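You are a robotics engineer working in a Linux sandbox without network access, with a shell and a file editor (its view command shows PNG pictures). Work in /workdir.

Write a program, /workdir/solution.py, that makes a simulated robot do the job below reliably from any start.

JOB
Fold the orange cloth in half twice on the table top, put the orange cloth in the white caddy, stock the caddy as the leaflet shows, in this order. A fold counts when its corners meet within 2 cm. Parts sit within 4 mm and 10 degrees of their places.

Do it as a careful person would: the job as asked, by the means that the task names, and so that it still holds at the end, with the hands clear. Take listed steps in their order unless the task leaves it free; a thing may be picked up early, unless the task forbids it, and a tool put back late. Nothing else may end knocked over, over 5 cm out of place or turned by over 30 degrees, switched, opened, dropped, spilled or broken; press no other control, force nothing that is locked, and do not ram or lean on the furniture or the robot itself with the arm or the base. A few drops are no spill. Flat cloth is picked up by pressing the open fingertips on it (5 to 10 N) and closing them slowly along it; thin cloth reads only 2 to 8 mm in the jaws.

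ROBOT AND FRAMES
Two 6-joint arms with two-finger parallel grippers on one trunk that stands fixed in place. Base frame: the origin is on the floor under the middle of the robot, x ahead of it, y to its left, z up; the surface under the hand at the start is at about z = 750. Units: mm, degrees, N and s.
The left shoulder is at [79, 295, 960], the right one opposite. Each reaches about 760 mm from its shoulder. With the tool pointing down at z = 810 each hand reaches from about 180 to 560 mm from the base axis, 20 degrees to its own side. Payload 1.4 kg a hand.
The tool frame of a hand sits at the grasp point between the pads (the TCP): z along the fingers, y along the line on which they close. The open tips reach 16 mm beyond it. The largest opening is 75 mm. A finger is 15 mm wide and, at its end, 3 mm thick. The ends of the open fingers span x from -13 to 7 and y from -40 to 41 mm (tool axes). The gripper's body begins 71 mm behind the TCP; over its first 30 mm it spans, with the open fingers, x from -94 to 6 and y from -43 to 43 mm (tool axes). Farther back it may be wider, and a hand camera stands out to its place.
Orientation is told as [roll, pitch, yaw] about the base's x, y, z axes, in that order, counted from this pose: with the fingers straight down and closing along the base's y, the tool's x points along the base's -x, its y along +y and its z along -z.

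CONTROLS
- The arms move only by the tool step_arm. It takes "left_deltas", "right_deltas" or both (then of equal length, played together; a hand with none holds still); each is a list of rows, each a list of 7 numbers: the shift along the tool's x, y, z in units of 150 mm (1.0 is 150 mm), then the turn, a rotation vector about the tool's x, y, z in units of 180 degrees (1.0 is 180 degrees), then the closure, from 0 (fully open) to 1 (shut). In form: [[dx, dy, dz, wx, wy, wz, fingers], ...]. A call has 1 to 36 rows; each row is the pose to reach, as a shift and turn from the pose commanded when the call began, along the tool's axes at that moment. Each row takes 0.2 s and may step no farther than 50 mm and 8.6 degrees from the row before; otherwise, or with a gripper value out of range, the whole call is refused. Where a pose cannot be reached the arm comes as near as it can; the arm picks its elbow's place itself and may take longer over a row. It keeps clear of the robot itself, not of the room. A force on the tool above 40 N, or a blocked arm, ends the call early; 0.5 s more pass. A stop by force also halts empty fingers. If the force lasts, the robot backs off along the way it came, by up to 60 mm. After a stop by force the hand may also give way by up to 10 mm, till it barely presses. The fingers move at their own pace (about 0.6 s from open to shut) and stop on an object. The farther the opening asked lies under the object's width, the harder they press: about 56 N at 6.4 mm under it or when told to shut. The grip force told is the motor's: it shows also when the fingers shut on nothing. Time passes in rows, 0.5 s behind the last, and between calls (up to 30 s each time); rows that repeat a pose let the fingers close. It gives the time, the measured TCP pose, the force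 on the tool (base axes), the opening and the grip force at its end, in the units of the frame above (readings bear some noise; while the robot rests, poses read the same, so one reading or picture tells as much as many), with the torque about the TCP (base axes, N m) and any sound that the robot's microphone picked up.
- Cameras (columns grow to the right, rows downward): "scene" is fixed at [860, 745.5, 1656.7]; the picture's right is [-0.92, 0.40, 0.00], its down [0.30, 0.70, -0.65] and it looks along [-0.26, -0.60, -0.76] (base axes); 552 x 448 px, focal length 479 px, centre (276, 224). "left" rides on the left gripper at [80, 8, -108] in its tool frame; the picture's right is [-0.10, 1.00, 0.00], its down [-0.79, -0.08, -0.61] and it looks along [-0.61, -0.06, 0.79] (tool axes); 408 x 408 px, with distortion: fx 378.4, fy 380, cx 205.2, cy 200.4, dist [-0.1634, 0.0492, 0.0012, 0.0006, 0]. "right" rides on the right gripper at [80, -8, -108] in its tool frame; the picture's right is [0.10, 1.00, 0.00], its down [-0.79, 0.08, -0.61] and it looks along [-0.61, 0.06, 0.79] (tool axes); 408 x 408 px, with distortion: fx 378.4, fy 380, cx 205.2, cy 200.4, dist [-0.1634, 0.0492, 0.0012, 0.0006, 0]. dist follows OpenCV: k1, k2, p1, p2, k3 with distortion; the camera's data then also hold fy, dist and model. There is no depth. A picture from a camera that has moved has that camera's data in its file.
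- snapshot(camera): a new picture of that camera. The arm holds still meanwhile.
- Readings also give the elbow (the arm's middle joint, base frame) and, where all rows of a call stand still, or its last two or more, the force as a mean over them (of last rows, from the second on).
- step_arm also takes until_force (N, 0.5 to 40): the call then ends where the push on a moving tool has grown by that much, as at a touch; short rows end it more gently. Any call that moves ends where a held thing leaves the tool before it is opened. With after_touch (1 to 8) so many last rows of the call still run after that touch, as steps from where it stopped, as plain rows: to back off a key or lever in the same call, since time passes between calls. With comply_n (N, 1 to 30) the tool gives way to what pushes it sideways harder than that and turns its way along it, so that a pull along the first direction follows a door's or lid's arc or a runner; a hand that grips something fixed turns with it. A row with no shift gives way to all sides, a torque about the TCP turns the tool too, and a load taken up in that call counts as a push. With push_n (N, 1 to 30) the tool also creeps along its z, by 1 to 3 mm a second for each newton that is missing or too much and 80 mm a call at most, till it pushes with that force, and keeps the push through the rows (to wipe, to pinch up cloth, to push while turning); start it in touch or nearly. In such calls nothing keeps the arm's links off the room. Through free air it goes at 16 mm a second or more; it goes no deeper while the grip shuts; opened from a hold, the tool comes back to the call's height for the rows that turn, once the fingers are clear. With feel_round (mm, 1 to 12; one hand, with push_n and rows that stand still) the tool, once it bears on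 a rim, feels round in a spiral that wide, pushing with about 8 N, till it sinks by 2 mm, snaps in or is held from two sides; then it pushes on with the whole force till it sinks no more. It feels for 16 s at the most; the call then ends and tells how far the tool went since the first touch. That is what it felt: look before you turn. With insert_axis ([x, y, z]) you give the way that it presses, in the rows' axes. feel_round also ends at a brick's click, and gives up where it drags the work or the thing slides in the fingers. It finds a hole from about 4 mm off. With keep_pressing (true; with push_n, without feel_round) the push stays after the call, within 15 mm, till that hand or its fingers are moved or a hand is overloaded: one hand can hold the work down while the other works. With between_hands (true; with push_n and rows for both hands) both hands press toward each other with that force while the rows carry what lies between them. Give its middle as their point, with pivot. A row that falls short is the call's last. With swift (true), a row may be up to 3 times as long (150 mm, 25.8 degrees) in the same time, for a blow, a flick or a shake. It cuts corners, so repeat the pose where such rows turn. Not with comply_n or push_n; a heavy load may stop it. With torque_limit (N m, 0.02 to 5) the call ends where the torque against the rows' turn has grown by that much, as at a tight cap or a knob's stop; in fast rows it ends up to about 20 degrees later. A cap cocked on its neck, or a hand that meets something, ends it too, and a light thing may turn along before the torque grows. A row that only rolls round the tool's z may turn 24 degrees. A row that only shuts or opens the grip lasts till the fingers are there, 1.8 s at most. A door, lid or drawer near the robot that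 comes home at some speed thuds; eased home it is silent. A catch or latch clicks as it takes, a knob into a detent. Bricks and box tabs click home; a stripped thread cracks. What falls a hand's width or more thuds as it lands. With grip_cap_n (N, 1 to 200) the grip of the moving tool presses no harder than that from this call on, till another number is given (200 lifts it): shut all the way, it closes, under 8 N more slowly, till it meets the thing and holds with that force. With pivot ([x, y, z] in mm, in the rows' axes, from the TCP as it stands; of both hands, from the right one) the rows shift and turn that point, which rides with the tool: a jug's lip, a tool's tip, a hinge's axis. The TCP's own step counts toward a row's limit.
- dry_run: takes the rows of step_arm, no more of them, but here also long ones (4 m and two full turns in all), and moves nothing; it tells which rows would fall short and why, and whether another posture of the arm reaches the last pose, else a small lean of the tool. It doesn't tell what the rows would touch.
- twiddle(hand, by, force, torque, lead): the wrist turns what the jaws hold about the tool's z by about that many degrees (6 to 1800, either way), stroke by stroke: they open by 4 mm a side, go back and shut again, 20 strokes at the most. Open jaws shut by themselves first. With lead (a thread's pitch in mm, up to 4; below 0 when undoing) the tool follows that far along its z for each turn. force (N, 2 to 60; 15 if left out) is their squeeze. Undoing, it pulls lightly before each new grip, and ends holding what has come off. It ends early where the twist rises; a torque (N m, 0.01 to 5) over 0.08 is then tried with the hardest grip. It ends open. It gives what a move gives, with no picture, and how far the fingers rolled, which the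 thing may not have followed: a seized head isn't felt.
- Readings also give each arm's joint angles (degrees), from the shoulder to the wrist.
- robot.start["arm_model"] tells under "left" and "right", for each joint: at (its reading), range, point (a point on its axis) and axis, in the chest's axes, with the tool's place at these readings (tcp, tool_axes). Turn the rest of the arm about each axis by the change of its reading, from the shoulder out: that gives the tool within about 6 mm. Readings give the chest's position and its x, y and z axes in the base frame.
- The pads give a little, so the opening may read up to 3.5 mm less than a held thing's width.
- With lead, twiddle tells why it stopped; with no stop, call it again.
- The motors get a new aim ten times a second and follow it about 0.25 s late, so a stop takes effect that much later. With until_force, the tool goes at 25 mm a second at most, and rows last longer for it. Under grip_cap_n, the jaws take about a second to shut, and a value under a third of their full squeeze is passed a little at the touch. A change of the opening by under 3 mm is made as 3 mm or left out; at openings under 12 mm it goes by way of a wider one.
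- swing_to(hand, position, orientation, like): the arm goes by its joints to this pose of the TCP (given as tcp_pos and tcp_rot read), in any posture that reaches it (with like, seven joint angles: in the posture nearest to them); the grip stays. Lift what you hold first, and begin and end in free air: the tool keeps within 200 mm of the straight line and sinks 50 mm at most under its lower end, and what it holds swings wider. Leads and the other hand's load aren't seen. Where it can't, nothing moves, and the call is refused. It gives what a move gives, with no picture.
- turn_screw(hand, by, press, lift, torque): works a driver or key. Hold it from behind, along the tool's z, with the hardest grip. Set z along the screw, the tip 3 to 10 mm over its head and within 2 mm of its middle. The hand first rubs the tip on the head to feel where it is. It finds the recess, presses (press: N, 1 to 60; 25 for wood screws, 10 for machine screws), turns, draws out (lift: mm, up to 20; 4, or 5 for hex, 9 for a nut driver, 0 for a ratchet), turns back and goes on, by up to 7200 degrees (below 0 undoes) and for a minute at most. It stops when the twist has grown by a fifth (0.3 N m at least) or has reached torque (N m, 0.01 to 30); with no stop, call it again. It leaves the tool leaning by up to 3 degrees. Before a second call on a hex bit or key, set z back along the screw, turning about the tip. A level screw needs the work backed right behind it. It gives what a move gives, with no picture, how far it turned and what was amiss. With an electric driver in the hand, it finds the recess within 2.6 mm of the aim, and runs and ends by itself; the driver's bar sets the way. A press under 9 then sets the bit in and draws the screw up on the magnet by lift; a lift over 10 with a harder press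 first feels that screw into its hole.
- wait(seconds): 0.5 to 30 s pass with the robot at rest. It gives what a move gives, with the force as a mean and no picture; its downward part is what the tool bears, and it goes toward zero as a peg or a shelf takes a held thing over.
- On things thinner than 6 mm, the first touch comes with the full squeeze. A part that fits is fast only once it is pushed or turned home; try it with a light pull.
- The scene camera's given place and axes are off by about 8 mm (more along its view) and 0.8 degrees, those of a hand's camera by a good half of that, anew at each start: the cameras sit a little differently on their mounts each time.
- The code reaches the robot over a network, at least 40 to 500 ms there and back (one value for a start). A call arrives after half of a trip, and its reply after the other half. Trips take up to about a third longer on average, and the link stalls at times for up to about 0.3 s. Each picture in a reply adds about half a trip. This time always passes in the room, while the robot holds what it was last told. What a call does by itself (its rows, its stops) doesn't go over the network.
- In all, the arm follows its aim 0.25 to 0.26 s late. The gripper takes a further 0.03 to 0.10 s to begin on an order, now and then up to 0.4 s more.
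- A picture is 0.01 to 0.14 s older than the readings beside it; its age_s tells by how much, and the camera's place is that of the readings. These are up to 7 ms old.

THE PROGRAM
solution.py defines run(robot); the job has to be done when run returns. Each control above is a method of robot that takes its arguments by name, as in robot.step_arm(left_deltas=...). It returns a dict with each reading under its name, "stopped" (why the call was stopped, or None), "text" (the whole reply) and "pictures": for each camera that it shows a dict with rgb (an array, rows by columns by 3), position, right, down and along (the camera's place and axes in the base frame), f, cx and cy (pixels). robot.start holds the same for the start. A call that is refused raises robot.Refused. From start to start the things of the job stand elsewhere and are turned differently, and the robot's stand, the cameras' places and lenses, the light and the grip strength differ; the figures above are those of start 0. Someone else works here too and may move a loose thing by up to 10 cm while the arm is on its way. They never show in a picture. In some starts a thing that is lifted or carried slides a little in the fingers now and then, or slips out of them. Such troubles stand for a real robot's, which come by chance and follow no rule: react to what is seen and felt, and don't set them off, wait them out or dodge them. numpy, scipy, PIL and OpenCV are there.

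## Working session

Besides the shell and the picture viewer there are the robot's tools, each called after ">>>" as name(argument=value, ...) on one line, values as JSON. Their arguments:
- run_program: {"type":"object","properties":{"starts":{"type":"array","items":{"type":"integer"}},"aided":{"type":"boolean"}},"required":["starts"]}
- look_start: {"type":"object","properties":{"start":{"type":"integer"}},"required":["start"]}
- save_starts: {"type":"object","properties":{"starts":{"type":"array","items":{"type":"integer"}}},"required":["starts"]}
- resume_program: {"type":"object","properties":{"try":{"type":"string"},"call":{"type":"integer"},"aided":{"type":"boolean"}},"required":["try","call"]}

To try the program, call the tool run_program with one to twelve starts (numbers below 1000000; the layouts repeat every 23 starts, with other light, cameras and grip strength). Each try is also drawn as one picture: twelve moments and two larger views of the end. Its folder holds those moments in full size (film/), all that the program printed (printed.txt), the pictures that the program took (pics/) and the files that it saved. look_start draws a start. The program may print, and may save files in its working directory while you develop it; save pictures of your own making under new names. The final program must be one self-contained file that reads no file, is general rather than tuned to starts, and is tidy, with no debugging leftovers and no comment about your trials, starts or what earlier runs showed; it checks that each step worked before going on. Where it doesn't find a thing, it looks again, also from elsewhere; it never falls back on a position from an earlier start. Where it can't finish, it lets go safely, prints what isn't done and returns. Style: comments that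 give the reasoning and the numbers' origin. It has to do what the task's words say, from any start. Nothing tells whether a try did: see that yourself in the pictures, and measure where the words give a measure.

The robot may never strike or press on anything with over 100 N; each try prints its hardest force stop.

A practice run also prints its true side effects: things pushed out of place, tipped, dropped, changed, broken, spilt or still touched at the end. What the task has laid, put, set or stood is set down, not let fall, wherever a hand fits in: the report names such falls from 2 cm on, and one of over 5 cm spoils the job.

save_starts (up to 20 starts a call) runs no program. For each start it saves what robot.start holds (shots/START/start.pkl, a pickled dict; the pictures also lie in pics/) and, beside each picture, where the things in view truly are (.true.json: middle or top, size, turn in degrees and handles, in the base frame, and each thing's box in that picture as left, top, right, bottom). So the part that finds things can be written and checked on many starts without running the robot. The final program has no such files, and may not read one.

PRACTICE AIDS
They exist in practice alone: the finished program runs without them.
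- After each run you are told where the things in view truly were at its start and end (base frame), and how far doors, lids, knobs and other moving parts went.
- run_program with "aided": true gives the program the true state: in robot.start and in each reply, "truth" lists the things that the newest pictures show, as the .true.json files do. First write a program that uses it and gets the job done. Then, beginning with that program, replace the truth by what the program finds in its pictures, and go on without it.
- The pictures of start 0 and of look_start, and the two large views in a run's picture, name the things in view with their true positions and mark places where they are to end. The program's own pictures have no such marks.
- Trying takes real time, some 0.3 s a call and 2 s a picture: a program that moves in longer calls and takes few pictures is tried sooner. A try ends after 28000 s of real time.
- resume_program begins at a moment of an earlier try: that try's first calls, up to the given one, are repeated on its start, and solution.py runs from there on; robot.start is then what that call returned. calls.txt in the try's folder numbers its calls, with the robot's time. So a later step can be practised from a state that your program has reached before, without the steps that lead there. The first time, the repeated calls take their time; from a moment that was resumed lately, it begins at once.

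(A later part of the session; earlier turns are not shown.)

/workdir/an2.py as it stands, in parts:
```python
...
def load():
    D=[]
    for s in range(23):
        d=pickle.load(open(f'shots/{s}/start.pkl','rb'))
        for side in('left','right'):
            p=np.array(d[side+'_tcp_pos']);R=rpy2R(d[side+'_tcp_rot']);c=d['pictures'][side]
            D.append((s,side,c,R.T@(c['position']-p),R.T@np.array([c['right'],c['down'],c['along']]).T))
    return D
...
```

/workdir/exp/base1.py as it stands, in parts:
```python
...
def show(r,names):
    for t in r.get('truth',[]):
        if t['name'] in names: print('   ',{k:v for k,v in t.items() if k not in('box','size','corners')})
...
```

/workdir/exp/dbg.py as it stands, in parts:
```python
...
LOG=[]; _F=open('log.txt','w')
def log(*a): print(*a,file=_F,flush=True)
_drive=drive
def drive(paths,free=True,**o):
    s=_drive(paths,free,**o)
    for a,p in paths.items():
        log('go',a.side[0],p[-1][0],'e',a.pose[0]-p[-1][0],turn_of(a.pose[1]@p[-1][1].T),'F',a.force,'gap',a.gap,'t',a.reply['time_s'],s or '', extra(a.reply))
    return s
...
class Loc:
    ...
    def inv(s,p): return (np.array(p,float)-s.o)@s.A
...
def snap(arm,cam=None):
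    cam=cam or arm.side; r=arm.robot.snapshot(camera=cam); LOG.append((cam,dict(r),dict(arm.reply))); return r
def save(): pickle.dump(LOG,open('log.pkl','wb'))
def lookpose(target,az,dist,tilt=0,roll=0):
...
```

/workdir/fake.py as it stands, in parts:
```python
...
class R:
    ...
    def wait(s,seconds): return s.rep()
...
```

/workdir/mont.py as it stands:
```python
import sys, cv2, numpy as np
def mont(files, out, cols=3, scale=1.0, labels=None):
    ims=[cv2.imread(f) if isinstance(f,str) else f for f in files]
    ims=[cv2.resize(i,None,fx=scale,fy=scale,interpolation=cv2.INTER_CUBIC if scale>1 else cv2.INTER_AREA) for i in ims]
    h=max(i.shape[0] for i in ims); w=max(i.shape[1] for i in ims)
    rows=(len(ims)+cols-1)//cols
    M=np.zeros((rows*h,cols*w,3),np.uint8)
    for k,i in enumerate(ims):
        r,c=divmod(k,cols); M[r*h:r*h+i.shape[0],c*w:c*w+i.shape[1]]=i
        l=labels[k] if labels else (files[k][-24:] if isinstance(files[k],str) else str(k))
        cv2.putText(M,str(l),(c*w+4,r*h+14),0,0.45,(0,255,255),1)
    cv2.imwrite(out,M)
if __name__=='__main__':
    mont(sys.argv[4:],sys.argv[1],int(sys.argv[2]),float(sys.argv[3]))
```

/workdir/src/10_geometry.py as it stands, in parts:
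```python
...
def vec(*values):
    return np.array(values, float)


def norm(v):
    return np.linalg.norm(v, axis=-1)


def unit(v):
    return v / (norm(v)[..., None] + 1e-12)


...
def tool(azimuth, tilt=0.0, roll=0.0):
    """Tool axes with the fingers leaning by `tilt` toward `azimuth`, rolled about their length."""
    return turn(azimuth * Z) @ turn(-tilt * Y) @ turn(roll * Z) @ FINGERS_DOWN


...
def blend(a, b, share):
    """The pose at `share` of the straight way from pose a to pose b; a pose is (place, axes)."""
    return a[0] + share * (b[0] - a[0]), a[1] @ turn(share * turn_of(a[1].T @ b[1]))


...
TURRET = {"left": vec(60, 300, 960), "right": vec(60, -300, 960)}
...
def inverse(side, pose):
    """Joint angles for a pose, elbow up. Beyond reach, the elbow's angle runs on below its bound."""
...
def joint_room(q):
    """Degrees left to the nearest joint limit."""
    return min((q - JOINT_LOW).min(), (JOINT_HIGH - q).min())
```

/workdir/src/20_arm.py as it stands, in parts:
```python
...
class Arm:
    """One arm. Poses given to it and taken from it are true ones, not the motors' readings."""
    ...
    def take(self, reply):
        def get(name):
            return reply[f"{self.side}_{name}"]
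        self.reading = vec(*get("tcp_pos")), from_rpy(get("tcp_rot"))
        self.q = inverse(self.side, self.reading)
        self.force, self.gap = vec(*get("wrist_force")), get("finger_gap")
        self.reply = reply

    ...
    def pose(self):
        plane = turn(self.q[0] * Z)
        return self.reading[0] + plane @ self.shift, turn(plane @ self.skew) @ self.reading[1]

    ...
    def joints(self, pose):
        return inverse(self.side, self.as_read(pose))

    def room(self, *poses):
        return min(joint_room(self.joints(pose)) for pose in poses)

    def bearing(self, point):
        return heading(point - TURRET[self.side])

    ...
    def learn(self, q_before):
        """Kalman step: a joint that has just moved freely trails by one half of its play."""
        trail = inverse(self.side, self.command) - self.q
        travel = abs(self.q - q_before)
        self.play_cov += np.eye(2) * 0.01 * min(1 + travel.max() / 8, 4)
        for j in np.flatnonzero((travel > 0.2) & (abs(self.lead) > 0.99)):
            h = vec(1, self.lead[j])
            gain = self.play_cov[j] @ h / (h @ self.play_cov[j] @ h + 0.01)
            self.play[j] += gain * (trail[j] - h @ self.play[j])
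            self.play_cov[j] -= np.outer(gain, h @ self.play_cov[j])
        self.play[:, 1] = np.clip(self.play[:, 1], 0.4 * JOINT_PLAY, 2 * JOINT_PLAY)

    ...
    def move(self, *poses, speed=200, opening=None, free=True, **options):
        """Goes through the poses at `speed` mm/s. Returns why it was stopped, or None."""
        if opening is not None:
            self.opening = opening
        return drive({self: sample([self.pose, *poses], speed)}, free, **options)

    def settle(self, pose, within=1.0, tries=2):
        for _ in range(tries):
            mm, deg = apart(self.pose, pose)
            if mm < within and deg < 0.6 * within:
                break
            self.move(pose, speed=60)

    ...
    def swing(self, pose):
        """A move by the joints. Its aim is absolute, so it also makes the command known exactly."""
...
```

>>> run_program(starts=[3,9,2,17,1], aided=true)

```text
start 3: the program ran to its end; ended at 71 s after 47 calls; force stops 0; side effects: none; picture: runs/009_start3/film.png
truly, at the start (base frame, mm): orange cloth middle [499.0, -54.0, 754.0], its own corners [[489.0, 120.0, 754.0], [325.0, -67.0, 753.0], [520.0, -217.0, 753.0], [659.0, -52.0, 753.0]], 98% lying open; white caddy top [723.0, 139.0, 754.0], turned -135.0 degrees; sealed blue spray middle [354.0, -176.0, 814.0], turned -60.0 degrees; small refill bottle middle [260.0, -170.0, 800.0], turned -151.0 degrees; small water bottle middle [335.0, -119.0, 800.0], turned 18.0 degrees; orange funnel middle [386.0, -241.0, 787.0], turned -60.0 degrees; neck brush middle [329.0, -274.0, 812.0], turned -60.0 degrees; kit board middle [330.0, -199.0, 769.0], turned -150.0 degrees; wiping cloth middle [429.0, -414.0, 760.0], its own corners [[439.0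, -360.0, 753.0], [548.0, -390.0, 753.0], [480.0, -458.0, 760.0], [297.0, -405.0, 767.0]], 65% lying open; sponge middle [580.0, -240.0, 766.0]; small funnel middle [665.0, -148.0, 784.0], turned -45.0 degrees; sprayer middle [740.0, -243.0, 806.0], turned -5.0 degrees
truly, at the end (base frame, mm): orange cloth middle [415.0, -35.0, 767.0], its own corners [[426.0, 42.0, 753.0], [425.0, -40.0, 753.0], [429.0, -71.0, 753.0], [498.0, -2.0, 753.0]], 29% lying open; white caddy top [723.0, 139.0, 754.0], turned -135.0 degrees; sealed blue spray middle [354.0, -176.0, 814.0], turned -60.0 degrees; small refill bottle middle [260.0, -170.0, 800.0], turned -151.0 degrees; small water bottle middle [335.0, -119.0, 800.0], turned 18.0 degrees; orange funnel middle [386.0, -241.0, 787.0], turned -60.0 degrees; neck brush middle [329.0, -274.0, 812.0], turned -60.0 degrees; wiping cloth middle [429.0, -414.0, 760.0], its own corners [[439.0, -360.0, 753.0], [548.0, -390.0, 753.0], [480.0, -458.0, 760.0], [297.0, -405.0, 767.0]], 65% lying open; kit board middle [330.0, -199.0, 769.0], turned -150.0 degrees; bottle carton lid middle [569.0, -598.0, 878.0], turned to -0.0 degrees (shut 0.0, open 150.0); bottle carton middle [576.0, -590.0, 814.0], turned -45.0 degrees; small funnel middle [665.0, -148.0, 784.0], turned -45.0 degrees; sponge middle [580.0, -240.0, 766.0]; label middle [635.0, -404.0, 751.0], turned -45.0 degrees; label middle [659.0, -380.0, 751.0], turned -45.0 degrees; label backing card middle [665.0, -410.0, 750.0], turned -45.0 degrees
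truly, parts that move: black spray button slides from 0 (shut) to 6 (open) mm: -0 at the start, -0 to -0 on the way, -0 at the end; bottle carton lid turns from 0 (shut) to 150 (open) degrees: -0 at the start, -0 to -0 on the way, -0 at the end
F1 [[155, -80, 753], [394, -12, 753], [424, -17, 753], [184, -10, 753]] 768.0 0.57 [76, 31, 248, 241]
F2 [[279, -141, 753], [337, -84, 753], [356, -59, 753], [259, -59, 753]] 790.0 0.29 [84, 31, 82, 98]

start 9: the program ran to its end; ended at 132 s after 105 calls; force stops 0; side effects: none; picture: runs/009_start9/film.png
truly, at the start (base frame, mm): orange cloth middle [517.0, 28.0, 754.0], its own corners [[529.0, 202.0, 754.0], [343.0, 37.0, 753.0], [517.0, -136.0, 753.0], [676.0, 10.0, 753.0]], 98% lying open; table top top [885.0, -34.0, 750.0], turned -45.0 degrees; white caddy top [723.0, 210.0, 754.0], turned -135.0 degrees; sealed blue spray middle [203.0, -200.0, 765.0], turned -42.0 degrees; small refill bottle middle [307.0, -188.0, 800.0], turned -32.0 degrees; small water bottle middle [320.0, -59.0, 800.0], turned -45.0 degrees; orange funnel middle [456.0, -165.0, 781.0], turned 49.0 degrees; neck brush middle [353.0, -209.0, 812.0], turned -45.0 degrees; kit board middle [334.0, -136.0, 769.0], turned -135.0 degrees; wiping cloth middle [429.0, -343.0, 760.0], its own corners [[439.0, -290.0, 753.0], [548.0, -319.0, 753.0], [480.0, -387.0, 760.0], [297.0, -335.0, 767.0]], 65% lying open; sponge middle [580.0, -170.0, 766.0]; small funnel middle [665.0, -78.0, 784.0], turned -45.0 degrees
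truly, at the end (base frame, mm): orange cloth middle [479.0, 29.0, 762.0], its own corners [[404.0, 140.0, 752.0], [418.0, 106.0, 753.0], [448.0, -31.0, 753.0], [620.0, 49.0, 753.0]], 52% lying open; table top top [885.0, -34.0, 750.0], turned -45.0 degrees; white caddy top [723.0, 210.0, 754.0], turned -135.0 degrees; sealed blue spray middle [203.0, -200.0, 765.0], turned -42.0 degrees; small refill bottle middle [307.0, -188.0, 800.0], turned -32.0 degrees; small water bottle middle [320.0, -59.0, 800.0], turned -45.0 degrees; orange funnel middle [456.0, -165.0, 781.0], turned 49.0 degrees; neck brush middle [353.0, -209.0, 812.0], turned -45.0 degrees; wiping cloth middle [429.0, -343.0, 760.0], its own corners [[439.0, -290.0, 753.0], [548.0, -319.0, 753.0], [480.0, -387.0, 760.0], [297.0, -335.0, 767.0]], 65% lying open; bottle carton lid middle [569.0, -527.0, 878.0], turned to -0.0 degrees (shut 0.0, open 150.0); kit board middle [334.0, -136.0, 769.0], turned -135.0 degrees; bottle carton middle [576.0, -520.0, 814.0], turned -45.0 degrees; sponge middle [580.0, -170.0, 766.0]; small funnel middle [665.0, -78.0, 784.0], turned -45.0 degrees; label middle [635.0, -333.0, 751.0], turned -45.0 degrees
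truly, parts that move: bottle carton lid turns from 0 (shut) to 150 (open) degrees: -0 at the start, -0 to -0 on the way, -0 at the end; black spray button slides from 0 (shut) to 6 (open) mm: -0 at the start, -0 to -0 on the way, -0 at the end; white spray button slides from 0 (shut) to 6 (open) mm: -0 at the start, -0 to -0 on the way, -0 at the end
F1 [[129, -107, 754], [373, -145, 753], [389, 98, 753], [168, 121, 753]] 774.0 0.95 [232, 243, 247, 223]
F2 [[275, -176, 752], [289, -142, 753], [365, -24, 753], [187, 41, 753]] 790.0 0.52 [234, 140, 37, 190]

start 2: the program ran to its end; ended at 77 s after 47 calls; force stops 0; side effects: none; picture: runs/009_start2/film.png
truly, at the start (base frame, mm): orange cloth middle [500.0, 116.0, 754.0], its own corners [[505.0, 290.0, 754.0], [326.0, 118.0, 753.0], [507.0, -48.0, 753.0], [660.0, 104.0, 753.0]], 97% lying open; table top top [885.0, 36.0, 750.0], turned -45.0 degrees; white caddy top [723.0, 281.0, 754.0], turned -135.0 degrees; sealed blue spray middle [324.0, -83.0, 814.0], turned -50.0 degrees; small refill bottle middle [266.0, -46.0, 800.0], turned -121.0 degrees; small water bottle middle [306.0, -7.0, 800.0], turned -50.0 degrees; orange funnel middle [310.0, 51.0, 781.0], turned 35.0 degrees; neck brush middle [368.0, -138.0, 812.0], turned -50.0 degrees; kit board middle [354.0, -64.0, 769.0], turned -140.0 degrees; wiping cloth middle [429.0, -272.0, 760.0], its own corners [[439.0, -219.0, 753.0], [548.0, -249.0, 753.0], [480.0, -316.0, 760.0], [297.0, -264.0, 767.0]], 65% lying open; sponge middle [580.0, -99.0, 766.0]; label middle [635.0, -263.0, 751.0], turned -45.0 degrees; small funnel middle [665.0, -7.0, 784.0], turned -45.0 degrees; label middle [659.0, -239.0, 751.0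], turned -45.0 degrees; bottle carton lid middle [569.0, -457.0, 878.0], turned to -0.0 degrees (shut 0.0, open 150.0); black spray button middle [740.0, -101.0, 863.0], slid to -0.0 (shut 0.0, open 6.0)
truly, at the end (base frame, mm): orange cloth middle [443.0, 159.0, 769.0], its own corners [[498.0, 239.0, 753.0], [413.0, 150.0, 753.0], [531.0, 131.0, 758.0], [519.0, 172.0, 766.0]], 31% lying open; table top top [885.0, 36.0, 750.0], turned -45.0 degrees; white caddy top [723.0, 281.0, 754.0], turned -135.0 degrees; sealed blue spray middle [324.0, -83.0, 814.0], turned -50.0 degrees; small refill bottle middle [266.0, -46.0, 800.0], turned -121.0 degrees; small water bottle middle [306.0, -7.0, 800.0], turned -50.0 degrees; orange funnel middle [310.0, 51.0, 781.0], turned 35.0 degrees; neck brush middle [368.0, -138.0, 812.0], turned -50.0 degrees; wiping cloth middle [429.0, -272.0, 760.0], its own corners [[439.0, -219.0, 753.0], [548.0, -249.0, 753.0], [480.0, -316.0, 760.0], [297.0, -264.0, 767.0]], 65% lying open; bottle carton lid middle [569.0, -457.0, 878.0], turned to -0.0 degrees (shut 0.0, open 150.0); kit board middle [354.0, -64.0, 769.0], turned -140.0 degrees; bottle carton middle [576.0, -449.0, 814.0], turned -45.0 degrees; sponge middle [580.0, -99.0, 766.0]; small funnel middle [665.0, -7.0, 784.0], turned -45.0 degrees; label middle [635.0, -263.0, 751.0], turned -45.0 degrees
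truly, parts that move: bottle carton lid turns from 0 (shut) to 150 (open) degrees: -0 at the start, -0 to -0 on the way, -0 at the end; black spray button slides from 0 (shut) to 6 (open) mm: -0 at the start, -0 to -0 on the way, -0 at the end; white spray button slides from 0 (shut) to 6 (open) mm: -0 at the start, -0 to -0 on the way, -0 at the end
F1 [[132, -69, 753], [371, -95, 753], [385, -31, 753], [141, -33, 753]] 773.0 0.51 [38, 65, 240, 243]
F2 [[189, -129, 753], [312, -127, 753], [242, -30, 758], [221, -67, 766]] 794.0 0.31 [71, 120, 123, 43]

start 17: the program ran to its end; ended at 102 s after 47 calls; force stops 1, the hardest at 40 N; side effects: kit spray on the floor; picture: runs/009_start17/film.png
truly, at the start (base frame, mm): orange cloth middle [498.0, -82.0, 754.0], its own corners [[375.0, 41.0, 754.0], [376.0, -207.0, 753.0], [621.0, -190.0, 753.0], [616.0, 25.0, 753.0]], 97% lying open; white caddy top [513.0, 210.0, 754.0], turned -90.0 degrees; sealed blue spray middle [402.0, -267.0, 814.0], turned -135.0 degrees; small refill bottle middle [467.0, -237.0, 800.0], turned 64.0 degrees; small water bottle middle [417.0, -352.0, 800.0], turned -4.0 degrees; orange funnel middle [531.0, -246.0, 787.0], turned 12.0 degrees; neck brush middle [545.0, -311.0, 812.0], turned 12.0 degrees; kit board middle [474.0, -287.0, 769.0], turned -78.0 degrees; white caddy middle [541.0, 210.0, 768.0], turned -90.0 degrees; sponge middle [680.0, -160.0, 766.0]
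truly, at the end (base frame, mm): orange cloth middle [480.0, -73.0, 767.0], its own corners [[390.0, -85.0, 753.0], [426.0, -41.0, 753.0], [551.0, -73.0, 753.0], [412.0, -44.0, 756.0]], 28% lying open; small refill bottle middle [450.0, -244.0, 774.0], turned 98.0 degrees; small water bottle middle [416.0, -353.0, 800.0], turned -4.0 degrees; orange funnel middle [531.0, -247.0, 787.0], turned 22.0 degrees; neck brush middle [545.0, -312.0, 812.0], turned 12.0 degrees; kit board middle [474.0, -288.0, 769.0], turned -78.0 degrees; sponge middle [680.0, -160.0, 766.0]; small funnel middle [675.0, -35.0, 784.0], turned 0.0 degrees; white caddy middle [541.0, 210.0, 768.0], turned -90.0 degrees
truly, parts that move: black spray button slides from 0 (shut) to 6 (open) mm: -0 at the start, -0 to -0 on the way, -0 at the end; white spray button slides from 0 (shut) to 6 (open) mm: -0 at the start, -0 to -0 on the way, -0 at the end
F1 [[201, -134, 753], [245, -86, 753], [250, 97, 753], [168, -45, 757]] 805.0 0.4 [95, 183, 65, 164]
F2 [[295, -123, 753], [251, -87, 753], [283, 38, 753], [254, -101, 756]] 791.0 0.28 [47, 129, 57, 142]

start 1: the program ran to its end; ended at 73 s after 47 calls; force stops 0; side effects: none; picture: runs/009_start1/film.png
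truly, at the start (base frame, mm): orange cloth middle [502.0, 29.0, 754.0], its own corners [[510.0, 203.0, 754.0], [327.0, 34.0, 753.0], [505.0, -136.0, 753.0], [661.0, 13.0, 753.0]], 98% lying open; table top top [885.0, -34.0, 750.0], turned -45.0 degrees; white caddy top [723.0, 210.0, 754.0], turned -135.0 degrees; sealed blue spray middle [275.0, -134.0, 814.0], turned 153.0 degrees; small refill bottle middle [352.0, -98.0, 800.0], turned -96.0 degrees; small water bottle middle [310.0, -10.0, 794.0], turned 64.0 degrees; orange funnel middle [417.0, -164.0, 787.0], turned -45.0 degrees; neck brush middle [370.0, -211.0, 812.0], turned -45.0 degrees; kit board middle [351.0, -138.0, 769.0], turned -135.0 degrees; wiping cloth middle [429.0, -343.0, 760.0], its own corners [[440.0, -290.0, 753.0], [548.0, -319.0, 753.0], [481.0, -387.0, 760.0], [297.0, -335.0, 767.0]], 65% lying open; sponge middle [580.0, -169.0, 766.0]
truly, at the end (base frame, mm): orange cloth middle [397.0, 46.0, 766.0], its own corners [[429.0, 76.0, 753.0], [401.0, 63.0, 755.0], [465.0, 20.0, 753.0], [519.0, 92.0, 753.0]], 41% lying open; table top top [885.0, -34.0, 750.0], turned -45.0 degrees; white caddy top [723.0, 210.0, 754.0], turned -135.0 degrees; small refill bottle middle [352.0, -98.0, 800.0], turned -96.0 degrees; small water bottle middle [310.0, -10.0, 794.0], turned 64.0 degrees; orange funnel middle [417.0, -164.0, 787.0], turned -45.0 degrees; neck brush middle [370.0, -211.0, 812.0], turned -45.0 degrees; wiping cloth middle [429.0, -343.0, 760.0], its own corners [[440.0, -290.0, 753.0], [548.0, -319.0, 753.0], [481.0, -387.0, 760.0], [297.0, -335.0, 767.0]], 65% lying open; bottle carton lid middle [569.0, -527.0, 878.0], turned to -0.0 degrees (shut 0.0, open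 150.0); kit board middle [351.0, -138.0, 769.0], turned -135.0 degrees; bottle carton middle [576.0, -519.0, 814.0], turned -45.0 degrees; sponge middle [580.0, -169.0, 766.0]; small funnel middle [665.0, -78.0, 784.0], turned -45.0 degrees; label middle [635.0, -333.0, 751.0], turned -45.0 degrees; label backing card middle [665.0, -339.0, 750.0], turned -45.0 degrees; label middle [659.0, -309.0, 751.0], turned -45.0 degrees
truly, parts that move: bottle carton lid turns from 0 (shut) to 150 (open) degrees: -0 at the start, -0 to -0 on the way, -0 at the end; black spray button slides from 0 (shut) to 6 (open) mm: -0 at the start, -0 to -0 on the way, -0 at the end
F1 [[190, -139, 753], [407, -116, 753], [400, -22, 753], [154, -28, 753]] 784.0 0.64 [117, 94, 218, 245]
F2 [[303, -113, 753], [332, -124, 755], [317, -48, 753], [228, -61, 753]] 803.0 0.41 [91, 77, 31, 90]
```

```bash
cd /workdir && for s in 3 2 1; do sed '/^F1/q' runs/009_start$s/log.txt | grep -v "^axes" | awk '/^go/{if(!p)next} /^hang/{p=1} {print}' | cut -c1-220; echo; done; grep -h "^press\|^shut\|stopped" runs/009_start{9,17}/log.txt | cut -c1-260; paste runs/009_start9/ident_left.txt runs/009_start9/ident_right.txt
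```

```text
start [[179, -152, 754], [427, -136, 753], [395, 108, 753], [180, 90, 753]] 776.0 0.98 [242, 246, 249, 216]
press [-5.1  2.3  5.5] [-4.1 14.5  7. ]
shut 4.3 [-2.8  1.4  6.6] [-5.  19.7  7.3] None
press [ 0.3 -1.9 11.3] [ 1.5 -1.3  1.6]
shut 4.1 [ 0.5 -0.9 12. ] [-5.5 -2.   2. ] None
hang [[156, -43, 812], [395, -18, 755], [416, 42, 827], [183, 13, 781]] 894.0 0.3 [70, 96, 247, 239]
go l [467.7  93.8 776.3] e [ 5.6 -4.6  2.9] [-0.5 -0.9 -0.4] F [ 1.9 -1.2  0.1] gap 4.1 t 39.4  
go r [354.8 -52.  778. ] e [-0.1  0.4  0.9] [ 0.8 -0.3  0.2] F [ 0.  -0.6  1.8] gap 3.8 t 39.4  
laid [[157, -85, 753], [395, -15, 753], [424, -25, 753], [184, -11, 753]] 775.0 0.54 [78, 31, 248, 241]
go l [472.5  89.4 858.7] e [ 7.5 -2.3  2.5] [-0.4 -1.   0.1] F [-0.3 -0.5 -1.7] gap 25.1 t 44.4  
go r [353.7 -51.1 857.2] e [-1.2 -1.4 -5.8] [-0.2  0.5  0. ] F [-0.3 -0.1 -0.7] gap 24.8 t 44.4  
F1 [[155, -80, 753], [394, -12, 753], [424, -17, 753], [184, -10, 753]] 768.0 0.57 [76, 31, 248, 241]

start [[148, -161, 754], [396, -165, 753], [385, 80, 753], [170, 81, 753]] 776.0 0.97 [242, 246, 248, 216]
press [-2.4 -1.2 11.5] [-3.8  4.6  3.5]
shut 3.0 [-2.7  0.1  8.3] [-8.7 11.5  3.8] None
press [-3.3 -2.4  8. ] [ 0.1 -0.6  6.5]
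shut 3.2 [-3.8 -3.2  9.9] [-6.5 -0.7  6.5] None
hang [[157, -4, 781], [382, -41, 774], [388, -26, 774], [151, 5, 767]] 889.0 0.18 [18, 16, 228, 240]
go l [483.6 261.2 777.7] e [ 4.3 -4.  -0. ] [-0.4 -0.7 -1.8] F [ 1.9 -1.9  1.1] gap 2.7 t 40.9  
go r [353.8 130.4 778. ] e [5.1 0.9 3.5] [ 0.5 -0.7 -0.4] F [-2.1 -3.1  0.9] gap 2.9 t 40.9  
laid [[132, -70, 753], [371, -99, 753], [387, -36, 753], [142, -33, 753]] 775.0 0.49 [38, 65, 240, 245]
go l [486.9 258.  857. ] e [ 2.4  0.2 -2.8] [-0.  -0.1 -0.2] F [ 0.2 -0.1 -1. ] gap 24.7 t 46.3  
go r [358.4 132.1 860.5] e [ -1.4  -4.5 -14.2] [-1.5  1.1 -0.2] F [ 0.  -1.5  0. ] gap 25.0 t 46.3  
F1 [[132, -69, 753], [371, -95, 753], [385, -31, 753], [141, -33, 753]] 773.0 0.51 [38, 65, 240, 243]

start [[156, -146, 754], [404, -156, 753], [399, 91, 753], [183, 95, 753]] 776.0 0.98 [243, 246, 249, 216]
press [-1.   0.1  4.7] [-2.7  6.7 -2.7]
shut 3.2 [-2.5  0.8  5.5] [-3.   9.7 -3.6] None
press [-2.1 -0.9  8.7] [-0.2 -0.9  0.9]
shut 4.8 [ 1.1 -0.8  9.2] [-13.8   0.3   0.7] None
hang [[162, -50, 807], [401, -42, 821], [393, -3, 788], [163, -4, 773]] 906.0 0.32 [57, 52, 240, 231]
go l [487.1 177.8 776.9] e [-3.4 -3.  -3.5] [-0.3  0.5 -0.8] F [ 0.8 -0.9 -1.5] gap 3.0 t 37.2  
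go r [358.2  45.6 778. ] e [2.5 3.1 0. ] [ 1.  -0.5 -0.1] F [ 0.6 -0.1  0.9] gap 4.8 t 37.2  
laid [[189, -139, 753], [406, -116, 754], [400, -25, 753], [154, -28, 753]] 776.0 0.61 [116, 91, 218, 245]
go l [485.4 175.7 853.4] e [ 3.  -0.9 -0.5] [-0.1 -0.5 -0. ] F [-0.6  0.1 -0.4] gap 25.1 t 41.5  
go r [359.9  48.4 856.7] e [-1.4  0.  -3. ] [-0.3  0.4  0. ] F [ 0.5 -0.9 -1.9] gap 24.8 t 41.5  
F1 [[190, -139, 753], [407, -116, 753], [400, -22, 753], [154, -28, 753]] 784.0 0.64 [117, 94, 218, 245]

press [-3.1  0.3  5.2] [-3.5  7.2  2.1]
shut 3.6 [-1.4  1.1  5.8] [-4.5 12.5  1.2] None
press [-0.7  0.4  0.6] [ 41.3  16.5 127.3]
shut 0.0 [-0.2 -0.1  0.7] [ 41.1  16.5 127. ] None
press [-3.7  1.3  8.7] [ 3.1 -5.1  0.3]
shut 8.1 [-3.   1.9  9. ] [ 0.   4.4 -0.4] None
press [-1.6  1.6  6.7] [3.8 1.9 6. ]
shut 4.1 [-3.6  2.7 10.4] [7.4 4.5 6. ] None
press [-3.4  2.1 19.6] [-7.6  2.2 35.9]
shut 11.8 [-0.3  1.   4.2] [-16.4  29.    8.3] stopped in row 5 (right hand): the force on the tool passed its limit at 40 N (the readings are from after the stop); the commanded pose is now the measured one
press [-2.4 -3.6 12.7] [-2.5  4.7 12.7]
shut 3.3 [ 0.9  0.4 11.2] [-20.1  19.   11.4] None
  3.00   2.25   1.81   1.64   1.90   2.11   1.92	  3.00   2.12   2.05   1.77   1.85   1.96   2.09
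  2.00   2.06   1.96   1.60   2.15   2.34   2.43	  2.00   2.00   2.04   1.82   2.02   2.28   2.43
  1.50   1.81   1.90   1.54   2.06   2.17   2.20	  1.50   1.72   2.06   1.83   1.96   2.08   2.19
  1.00   1.62   1.96   1.67   1.93   1.72   1.80	  1.00   1.49   2.01   1.78   1.69   1.60   1.77
  0.50   1.59   1.27   0.98   1.08   1.23   1.09	  0.50   1.43   1.86   1.25   1.25   1.10   1.15
  0.00   0.82   1.19   0.93   0.95   0.54   0.80	  0.00   1.08   1.14   0.86   0.88   0.67   0.76
 -0.50   0.76   0.52   0.37   0.36   0.39   0.38	 -0.50   0.45   0.51  -0.06  -0.01   0.26   0.24
 -1.00   0.05  -0.02  -0.26  -0.31  -0.34  -0.47	 -1.00   0.05   0.12  -0.41  -0.40  -0.30  -0.17
 -1.50  -0.52  -0.35  -0.68  -0.68  -0.88  -0.85	 -1.50  -0.50  -0.43  -0.84  -0.82  -0.82  -0.85
 -2.00  -1.09  -0.86  -1.03  -0.95  -1.25  -1.23	 -2.00  -0.87  -0.94  -1.21  -1.27  -1.25  -1.33
 -2.50  -1.29  -1.41  -1.50  -1.49  -1.57  -1.73	 -2.50  -1.63  -1.80  -2.10  -1.87  -1.69  -1.92
 -3.00  -2.37  -2.22  -2.33  -2.20  -2.20  -2.36	 -3.00  -2.11  -2.14  -2.42  -2.25  -2.29  -2.46
 -2.50  -2.25  -2.22  -2.30  -2.32  -2.36  -2.60	 -2.50  -2.02  -2.15  -2.43  -2.42  -2.37  -2.51
 -2.00  -1.96  -2.21  -2.26  -2.27  -2.26  -2.46	 -2.00  -1.96  -2.13  -2.42  -2.38  -2.24  -2.39
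 -1.50  -1.75  -2.16  -2.17  -2.08  -2.10  -2.25	 -1.50  -1.86  -2.13  -2.44  -2.31  -2.20  -2.44
 -1.00  -1.58  -1.86  -2.10  -1.82  -1.41  -1.28	 -1.00  -1.56  -1.93  -2.18  -1.92  -1.73  -1.68
 -0.50  -1.43  -1.52  -1.84  -1.39  -1.15  -1.20	 -0.50  -1.21  -1.29  -1.64  -1.43  -1.06  -1.10
  0.00  -0.51  -0.73  -1.09  -0.72  -0.56  -0.35	  0.00  -0.83  -0.51  -0.69  -0.64  -0.73  -0.51
  0.50  -0.40  -0.48  -0.91  -0.41  -0.38  -0.20	  0.50  -0.45  -0.45  -0.61  -0.25  -0.28  -0.12
  1.00   0.21   0.23  -0.33   0.10   0.22   0.60	  1.00   0.32   0.36   0.06   0.26   0.26   0.27
  3.00   2.11   2.11   1.75   2.07   2.17   2.25	  3.00   2.13   2.00   1.80   1.90   2.05   2.19
  3.00   2.09   2.20   1.87   2.50   2.31   2.63	  3.00   2.18   1.97   1.83   2.17   2.40   2.52
  0.00   1.37   0.89   0.78   1.05   0.99   0.98	  0.00   0.78   1.13   0.71   0.87   0.92   0.81
  0.00   1.23   0.76   0.58   0.69   0.78   0.71	  0.00   0.62   0.93   0.68   0.53   0.55   0.32
  2.00   1.78   1.03   0.79   1.22   1.18   1.38	  2.00   1.25   1.05   0.84   1.19   1.24   1.35
  4.00   3.69   2.97   2.70   3.02   3.27   3.45	  4.00   3.26   3.00   3.02   3.14   3.22   3.17
  1.00   2.24   1.85   1.74   2.01   1.98   1.91	  1.00   2.21   2.34   2.11   2.12   1.93   2.04
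 -4.00  -3.01  -3.21  -3.26  -2.96  -2.90  -2.97	 -4.00  -3.09  -3.19  -3.19  -2.56  -2.66  -2.85
  0.00  -0.52  -1.09  -1.57  -1.34  -0.81  -0.85	  0.00  -0.68  -0.69  -1.02  -1.17  -0.86  -1.04
```

```bash
cd /workdir && cat > show.py <<'EOF'
import pickle,sys
from mont import *
# show.py run cols scale i,j,k [run i,j,k ...]
cols,scale=int(sys.argv[1]),float(sys.argv[2]); ims=[];lb=[]
for run,idx in zip(sys.argv[3::2],sys.argv[4::2]):
    L=pickle.load(open(f'runs/{run}/log.pkl','rb'))
    for i in map(int,idx.split(',')):
        im=L[i][1]['pictures'][L[i][0]]['rgb'][:,:,::-1]
        ims.append(im[:330] if L[i][0]!='scene' else im[60:390,100:508]); lb.append(f'{run[4:]}:{i}{L[i][0][0]}')
mont(ims,'tmp/a.png',cols,scale,lb)
EOF
python3 -c "
import pickle
print([(i,l[0][0]) for i,l in enumerate(pickle.load(open('runs/009_start2/log.pkl','rb')))])"; python3 show.py 5 .9 009_start2 5,6,7,11,12 009_start3 5,6,7,11,12
```

```text
[(0, 's'), (1, 'l'), (2, 'l'), (3, 'r'), (4, 'r'), (5, 's'), (6, 'l'), (7, 'r'), (8, 's'), (9, 'l'), (10, 'r'), (11, 's'), (12, 'l'), (13, 'l'), (14, 'l'), (15, 's'), (16, 'l'), (17, 's'), (18, 'l'), (19, 's'), (20, 'l')]
```

View /workdir/tmp/a.png

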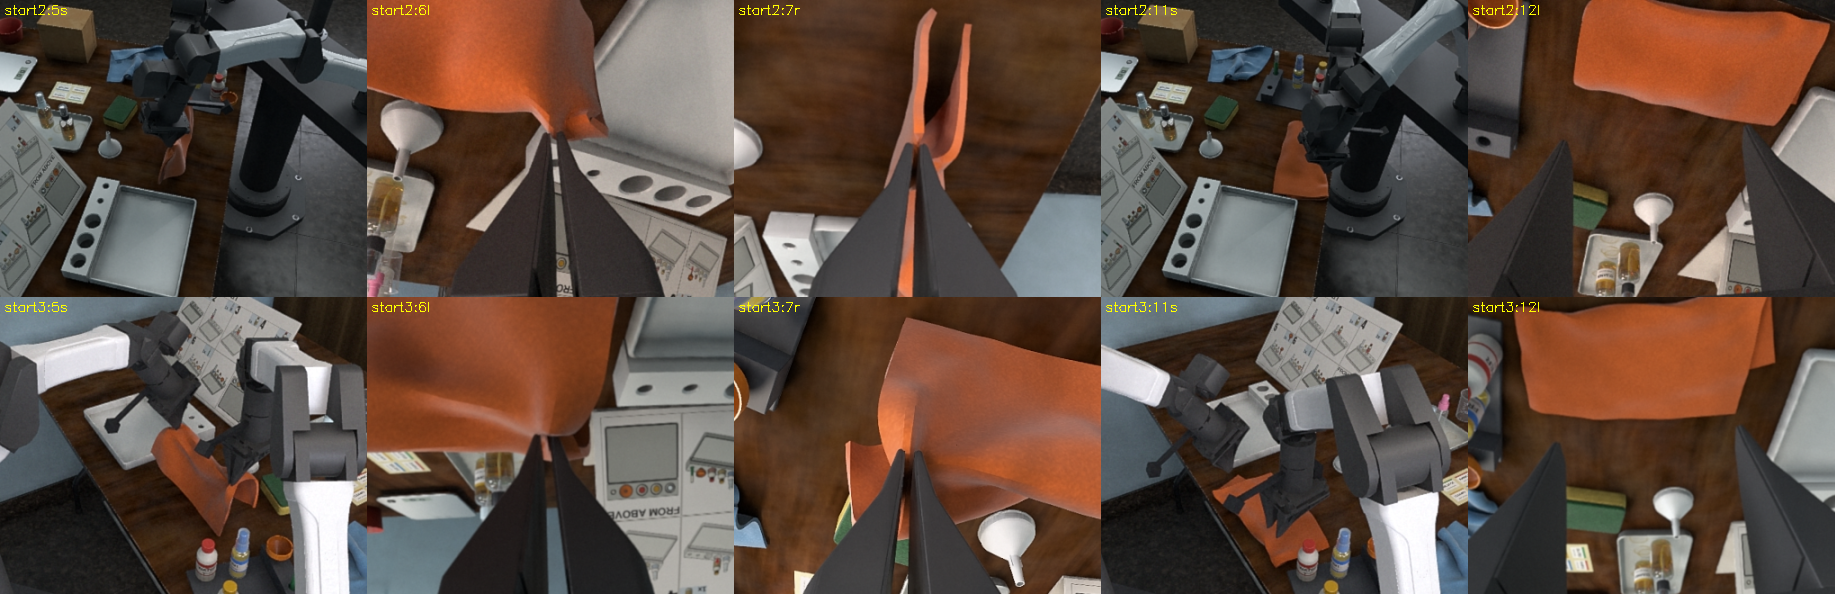

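```bash
cd /workdir && python3 show.py 5 .9 009_start2 14,15,16,18,20 009_start3 14,15,16,18,20; for s in 2 3 1; do sed -n '/^F1/,$p' runs/009_start$s/log.txt | grep -v "^go\|^axes" | cut -c1-150; done
```

```text
F1 [[132, -69, 753], [371, -95, 753], [385, -31, 753], [141, -33, 753]] 773.0 0.51 [38, 65, 240, 243]
press [-1.8 -1.6  9.9] [-0.4  3.4  4.4]
shut 3.8 [-0.9 -0.1 11.6] [-3.2  3.5  4.1] None
hang [[170, -132, 753], [303, -125, 753], [221, -26, 769], [187, -71, 760]] 890.0 0.2 [64, 130, 133, 57]
laid [[201, -130, 753], [321, -124, 751], [245, -35, 759], [235, -69, 776]] 800.0 0.3 [74, 118, 120, 39]
F2 [[189, -129, 753], [312, -127, 753], [242, -30, 758], [221, -67, 766]] 794.0 0.31 [71, 120, 123, 43]
F1 [[155, -80, 753], [394, -12, 753], [424, -17, 753], [184, -10, 753]] 768.0 0.57 [76, 31, 248, 241]
press [-2.4  2.2  9.7] [-0.5 -0.4  6.9]
shut 18.8 [-1.4  0.8  5.5] [-0.7  5.2  9.4] stopped in row 5 (left hand): the held thing left the tool; the commanded pose is now the measured one
hang [[246, -137, 753], [318, -91, 753], [339, -71, 753], [224, -67, 753]] 890.0 0.21 [73, 28, 86, 115]
laid [[281, -136, 753], [343, -84, 752], [362, -62, 752], [269, -58, 753]] 789.0 0.26 [79, 29, 80, 93]
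F2 [[279, -141, 753], [337, -84, 753], [356, -59, 753], [259, -59, 753]] 790.0 0.29 [84, 31, 82, 98]
F1 [[190, -139, 753], [407, -116, 753], [400, -22, 753], [154, -28, 753]] 784.0 0.64 [117, 94, 218, 245]
press [-2.2  0.5 12.3] [-0.5  0.6  7.7]
shut 10.6 [-2.8  0.2 15.9] [-8.   4.1  7.2] None
hang [[272, -119, 764], [288, -123, 775], [310, -73, 767], [211, -46, 753]] 886.0 0.26 [95, 55, 21, 104]
laid [[303, -113, 753], [330, -122, 753], [317, -48, 753], [228, -62, 753]] 801.0 0.36 [91, 75, 29, 90]
F2 [[303, -113, 753], [332, -124, 755], [317, -48, 753], [228, -61, 753]] 803.0 0.41 [91, 77, 31, 90]
```

View /workdir/tmp/a.png

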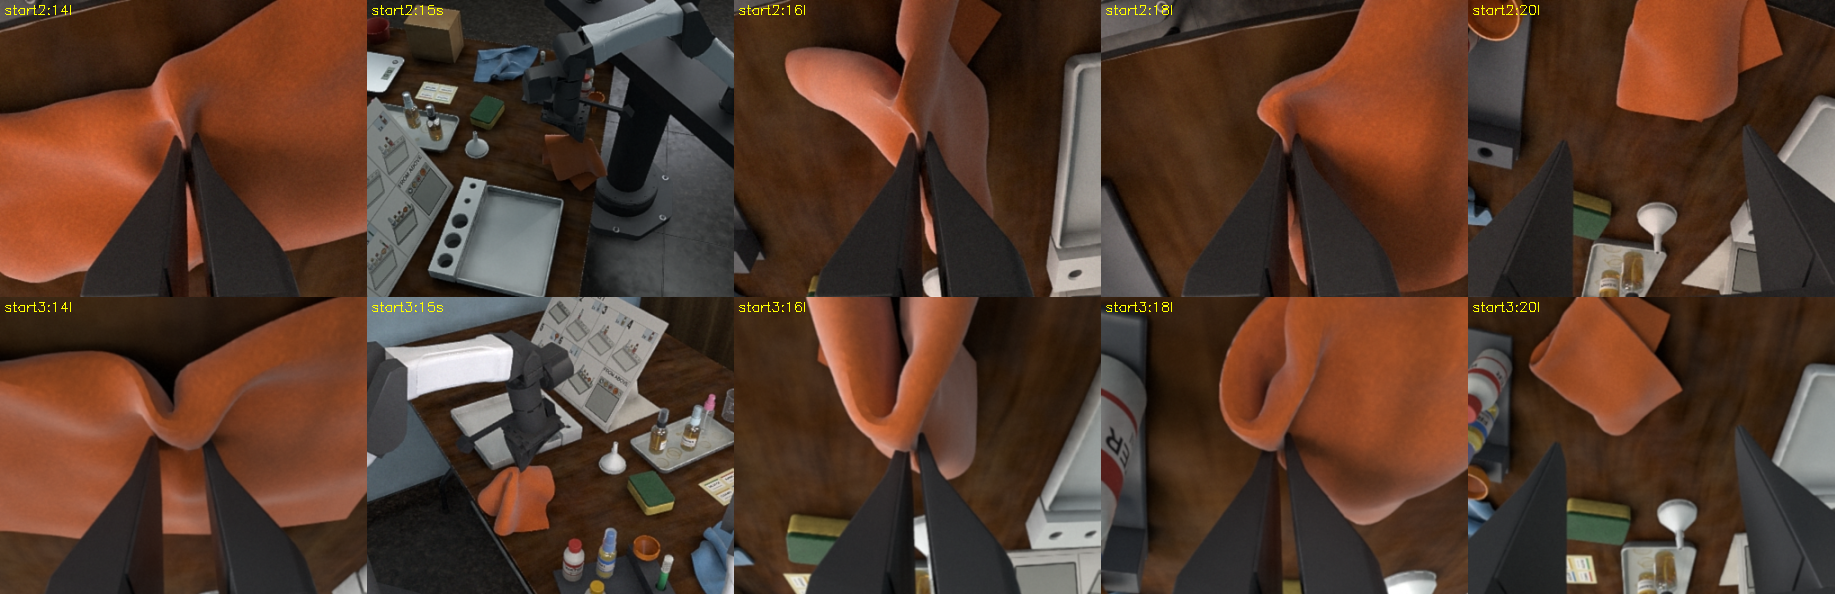

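```bash
cd /workdir
sed -i 's/^JOINT_PLAY = .*/JOINT_PLAY = vec(0.4, 1.15, 0.95, 0.85, 0.8, 0.75)/; s/@ h + 0.01)/@ h + 0.04)/; s/np.eye(2) \* 0.01 \* min/np.eye(2) * 0.003 * min/' src/20_arm.py
python3 - <<'EOF'
s=open('exp/dbg.py').read()
s=s.replace("    s=_drive(paths,free,**o)\n","    qb={a:a.q for a in paths}; s=_drive(paths,free,**o)\n    for a in paths: JL.append(dict(side=a.side,qb=qb[a],q=a.q,qc=inverse(a.side,a.command),lead=a.lead,F=a.force,T=a.reply[a.side+'_wrist_torque'],free=free and not s,qt=a.joints(paths[a][-1])))\n")
s=s.replace("LOG=[];","LOG=[]; JL=[];").replace("def save(): pickle.dump(LOG,open('log.pkl','wb'))","def save(): pickle.dump(LOG,open('log.pkl','wb')); pickle.dump(JL,open('joints.pkl','wb'))")
s=s.replace("LOG.append((cam,dict(r),dict(arm.reply)))","LOG.append((cam,dict(r),dict(arm.reply,lead=getattr(arm,'lead',None))))")
open('exp/dbg.py','w').write(s)
EOF
cat > exp/e6.py <<'EOF'
def run(robot):
    A={s:Arm(robot,s) for s in('left','right')}; W=Loc(robot); L,Rt=A['left'],A['right']
    rng=np.random.default_rng(int(L.pose[0][1]*10)%1000)
    home={s:(vec(250,450 if s=='left' else -450,1050),tool(30 if s=='left' else -30)) for s in A}
    for s,a in A.items(): a.swing(home[s])
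    for s,a in A.items():
        n=0
        for it in range(20000):
            p=W(rng.uniform(-50,520),rng.uniform(-220,120),rng.uniform(880,1060))
            if p[2]<930 and W.inv(p)[0]>380: continue
            tg=W(rng.uniform(-40,60),rng.uniform(0,80),760)
            R=tool(a.bearing(p)+rng.uniform(-50,50),rng.uniform(-10,55),rng.uniform(-60,60))
            v=R.T@(tg-p)-vec(80,0,-108); d=norm(v)
            if unit(v)@vec(-.42,0,.907)<np.cos(np.radians(9)) or not 280<d<650: continue
            if a.room(*[blend(a.pose,(p,R),t) for t in np.linspace(.1,1,10)])<5 or norm((p-TURRET[s])[:2])<250 or norm(p[:2])<300: continue
            a.move((p,R))
            if n%3==0: a.settle((p,R),1.5,2)
            a.take(robot.wait(seconds=.5)); snap(a); n+=1
            if n==16: break
        log('views',n); a.swing(home[s])
    save()
EOF
cat src/10_geometry.py src/20_arm.py exp/dbg.py exp/e6.py > solution.py; for s in 17 18 2; do python3 fake.py $s 2>&1 | tail -1|cut -c1-200; grep views tmp/fk/log.txt | tr '\n' ' '; done
```

```text
time 10.0
views 0 views 0 time 10.0
views 0 views 0 time 10.0
views 0 views 0 
```

```bash
cd /workdir && python3 - <<'EOF'
exec(open('src/10_geometry.py').read())
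np.set_printoptions(suppress=True,precision=0)
for z in (850,900,950,1000,1050,1100):
    print(z,[[int(joint_room(inverse('left',(vec(60+r,300,z),tool(0,t))))) for r in (200,300,400,500,600)] for t in (0,20,40,60)])
EOF
sed -i 's/1050),tool(30 if s==.left. else -30))/1000),tool(30 if s=="left" else -30,20))/' exp/e6.py; cat src/10_geometry.py src/20_arm.py exp/dbg.py exp/e6.py > solution.py; for s in 17 18 2; do python3 fake.py $s 2>&1 | tail -1|cut -c1-200; grep views tmp/fk/log.txt | tr '\n' ' '; done
```

```text
850 [[41, 38, 26, -20, -70], [24, 44, 57, 43, -27], [7, 24, 46, 73, 38], [-8, 4, 26, 51, 69]]
900 [[31, 28, 16, -27, -76], [33, 51, 46, 33, -34], [18, 31, 52, 70, 30], [3, 11, 30, 54, 66]]
950 [[19, 17, 4, -36, -85], [33, 39, 35, 20, -43], [29, 41, 60, 60, 17], [14, 20, 37, 60, 60]]
1000 [[7, 5, -11, -47, -96], [22, 27, 24, -12, -54], [37, 50, 54, 49, -13], [21, 31, 46, 67, 52]]
1050 [[-3, -6, -31, -60, -109], [11, 16, 11, -25, -67], [27, 39, 42, 36, -25], [27, 43, 56, 73, 41]]
1100 [[-15, -22, -42, -75, -125], [1, 4, -7, -40, -82], [18, 28, 30, 15, -39], [33, 53, 62, 61, 23]]
time 110.39999999999996
views 16 views 16 time 105.20000000000002
views 16 views 16 time 119.19999999999996
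views 16 views 16 
```

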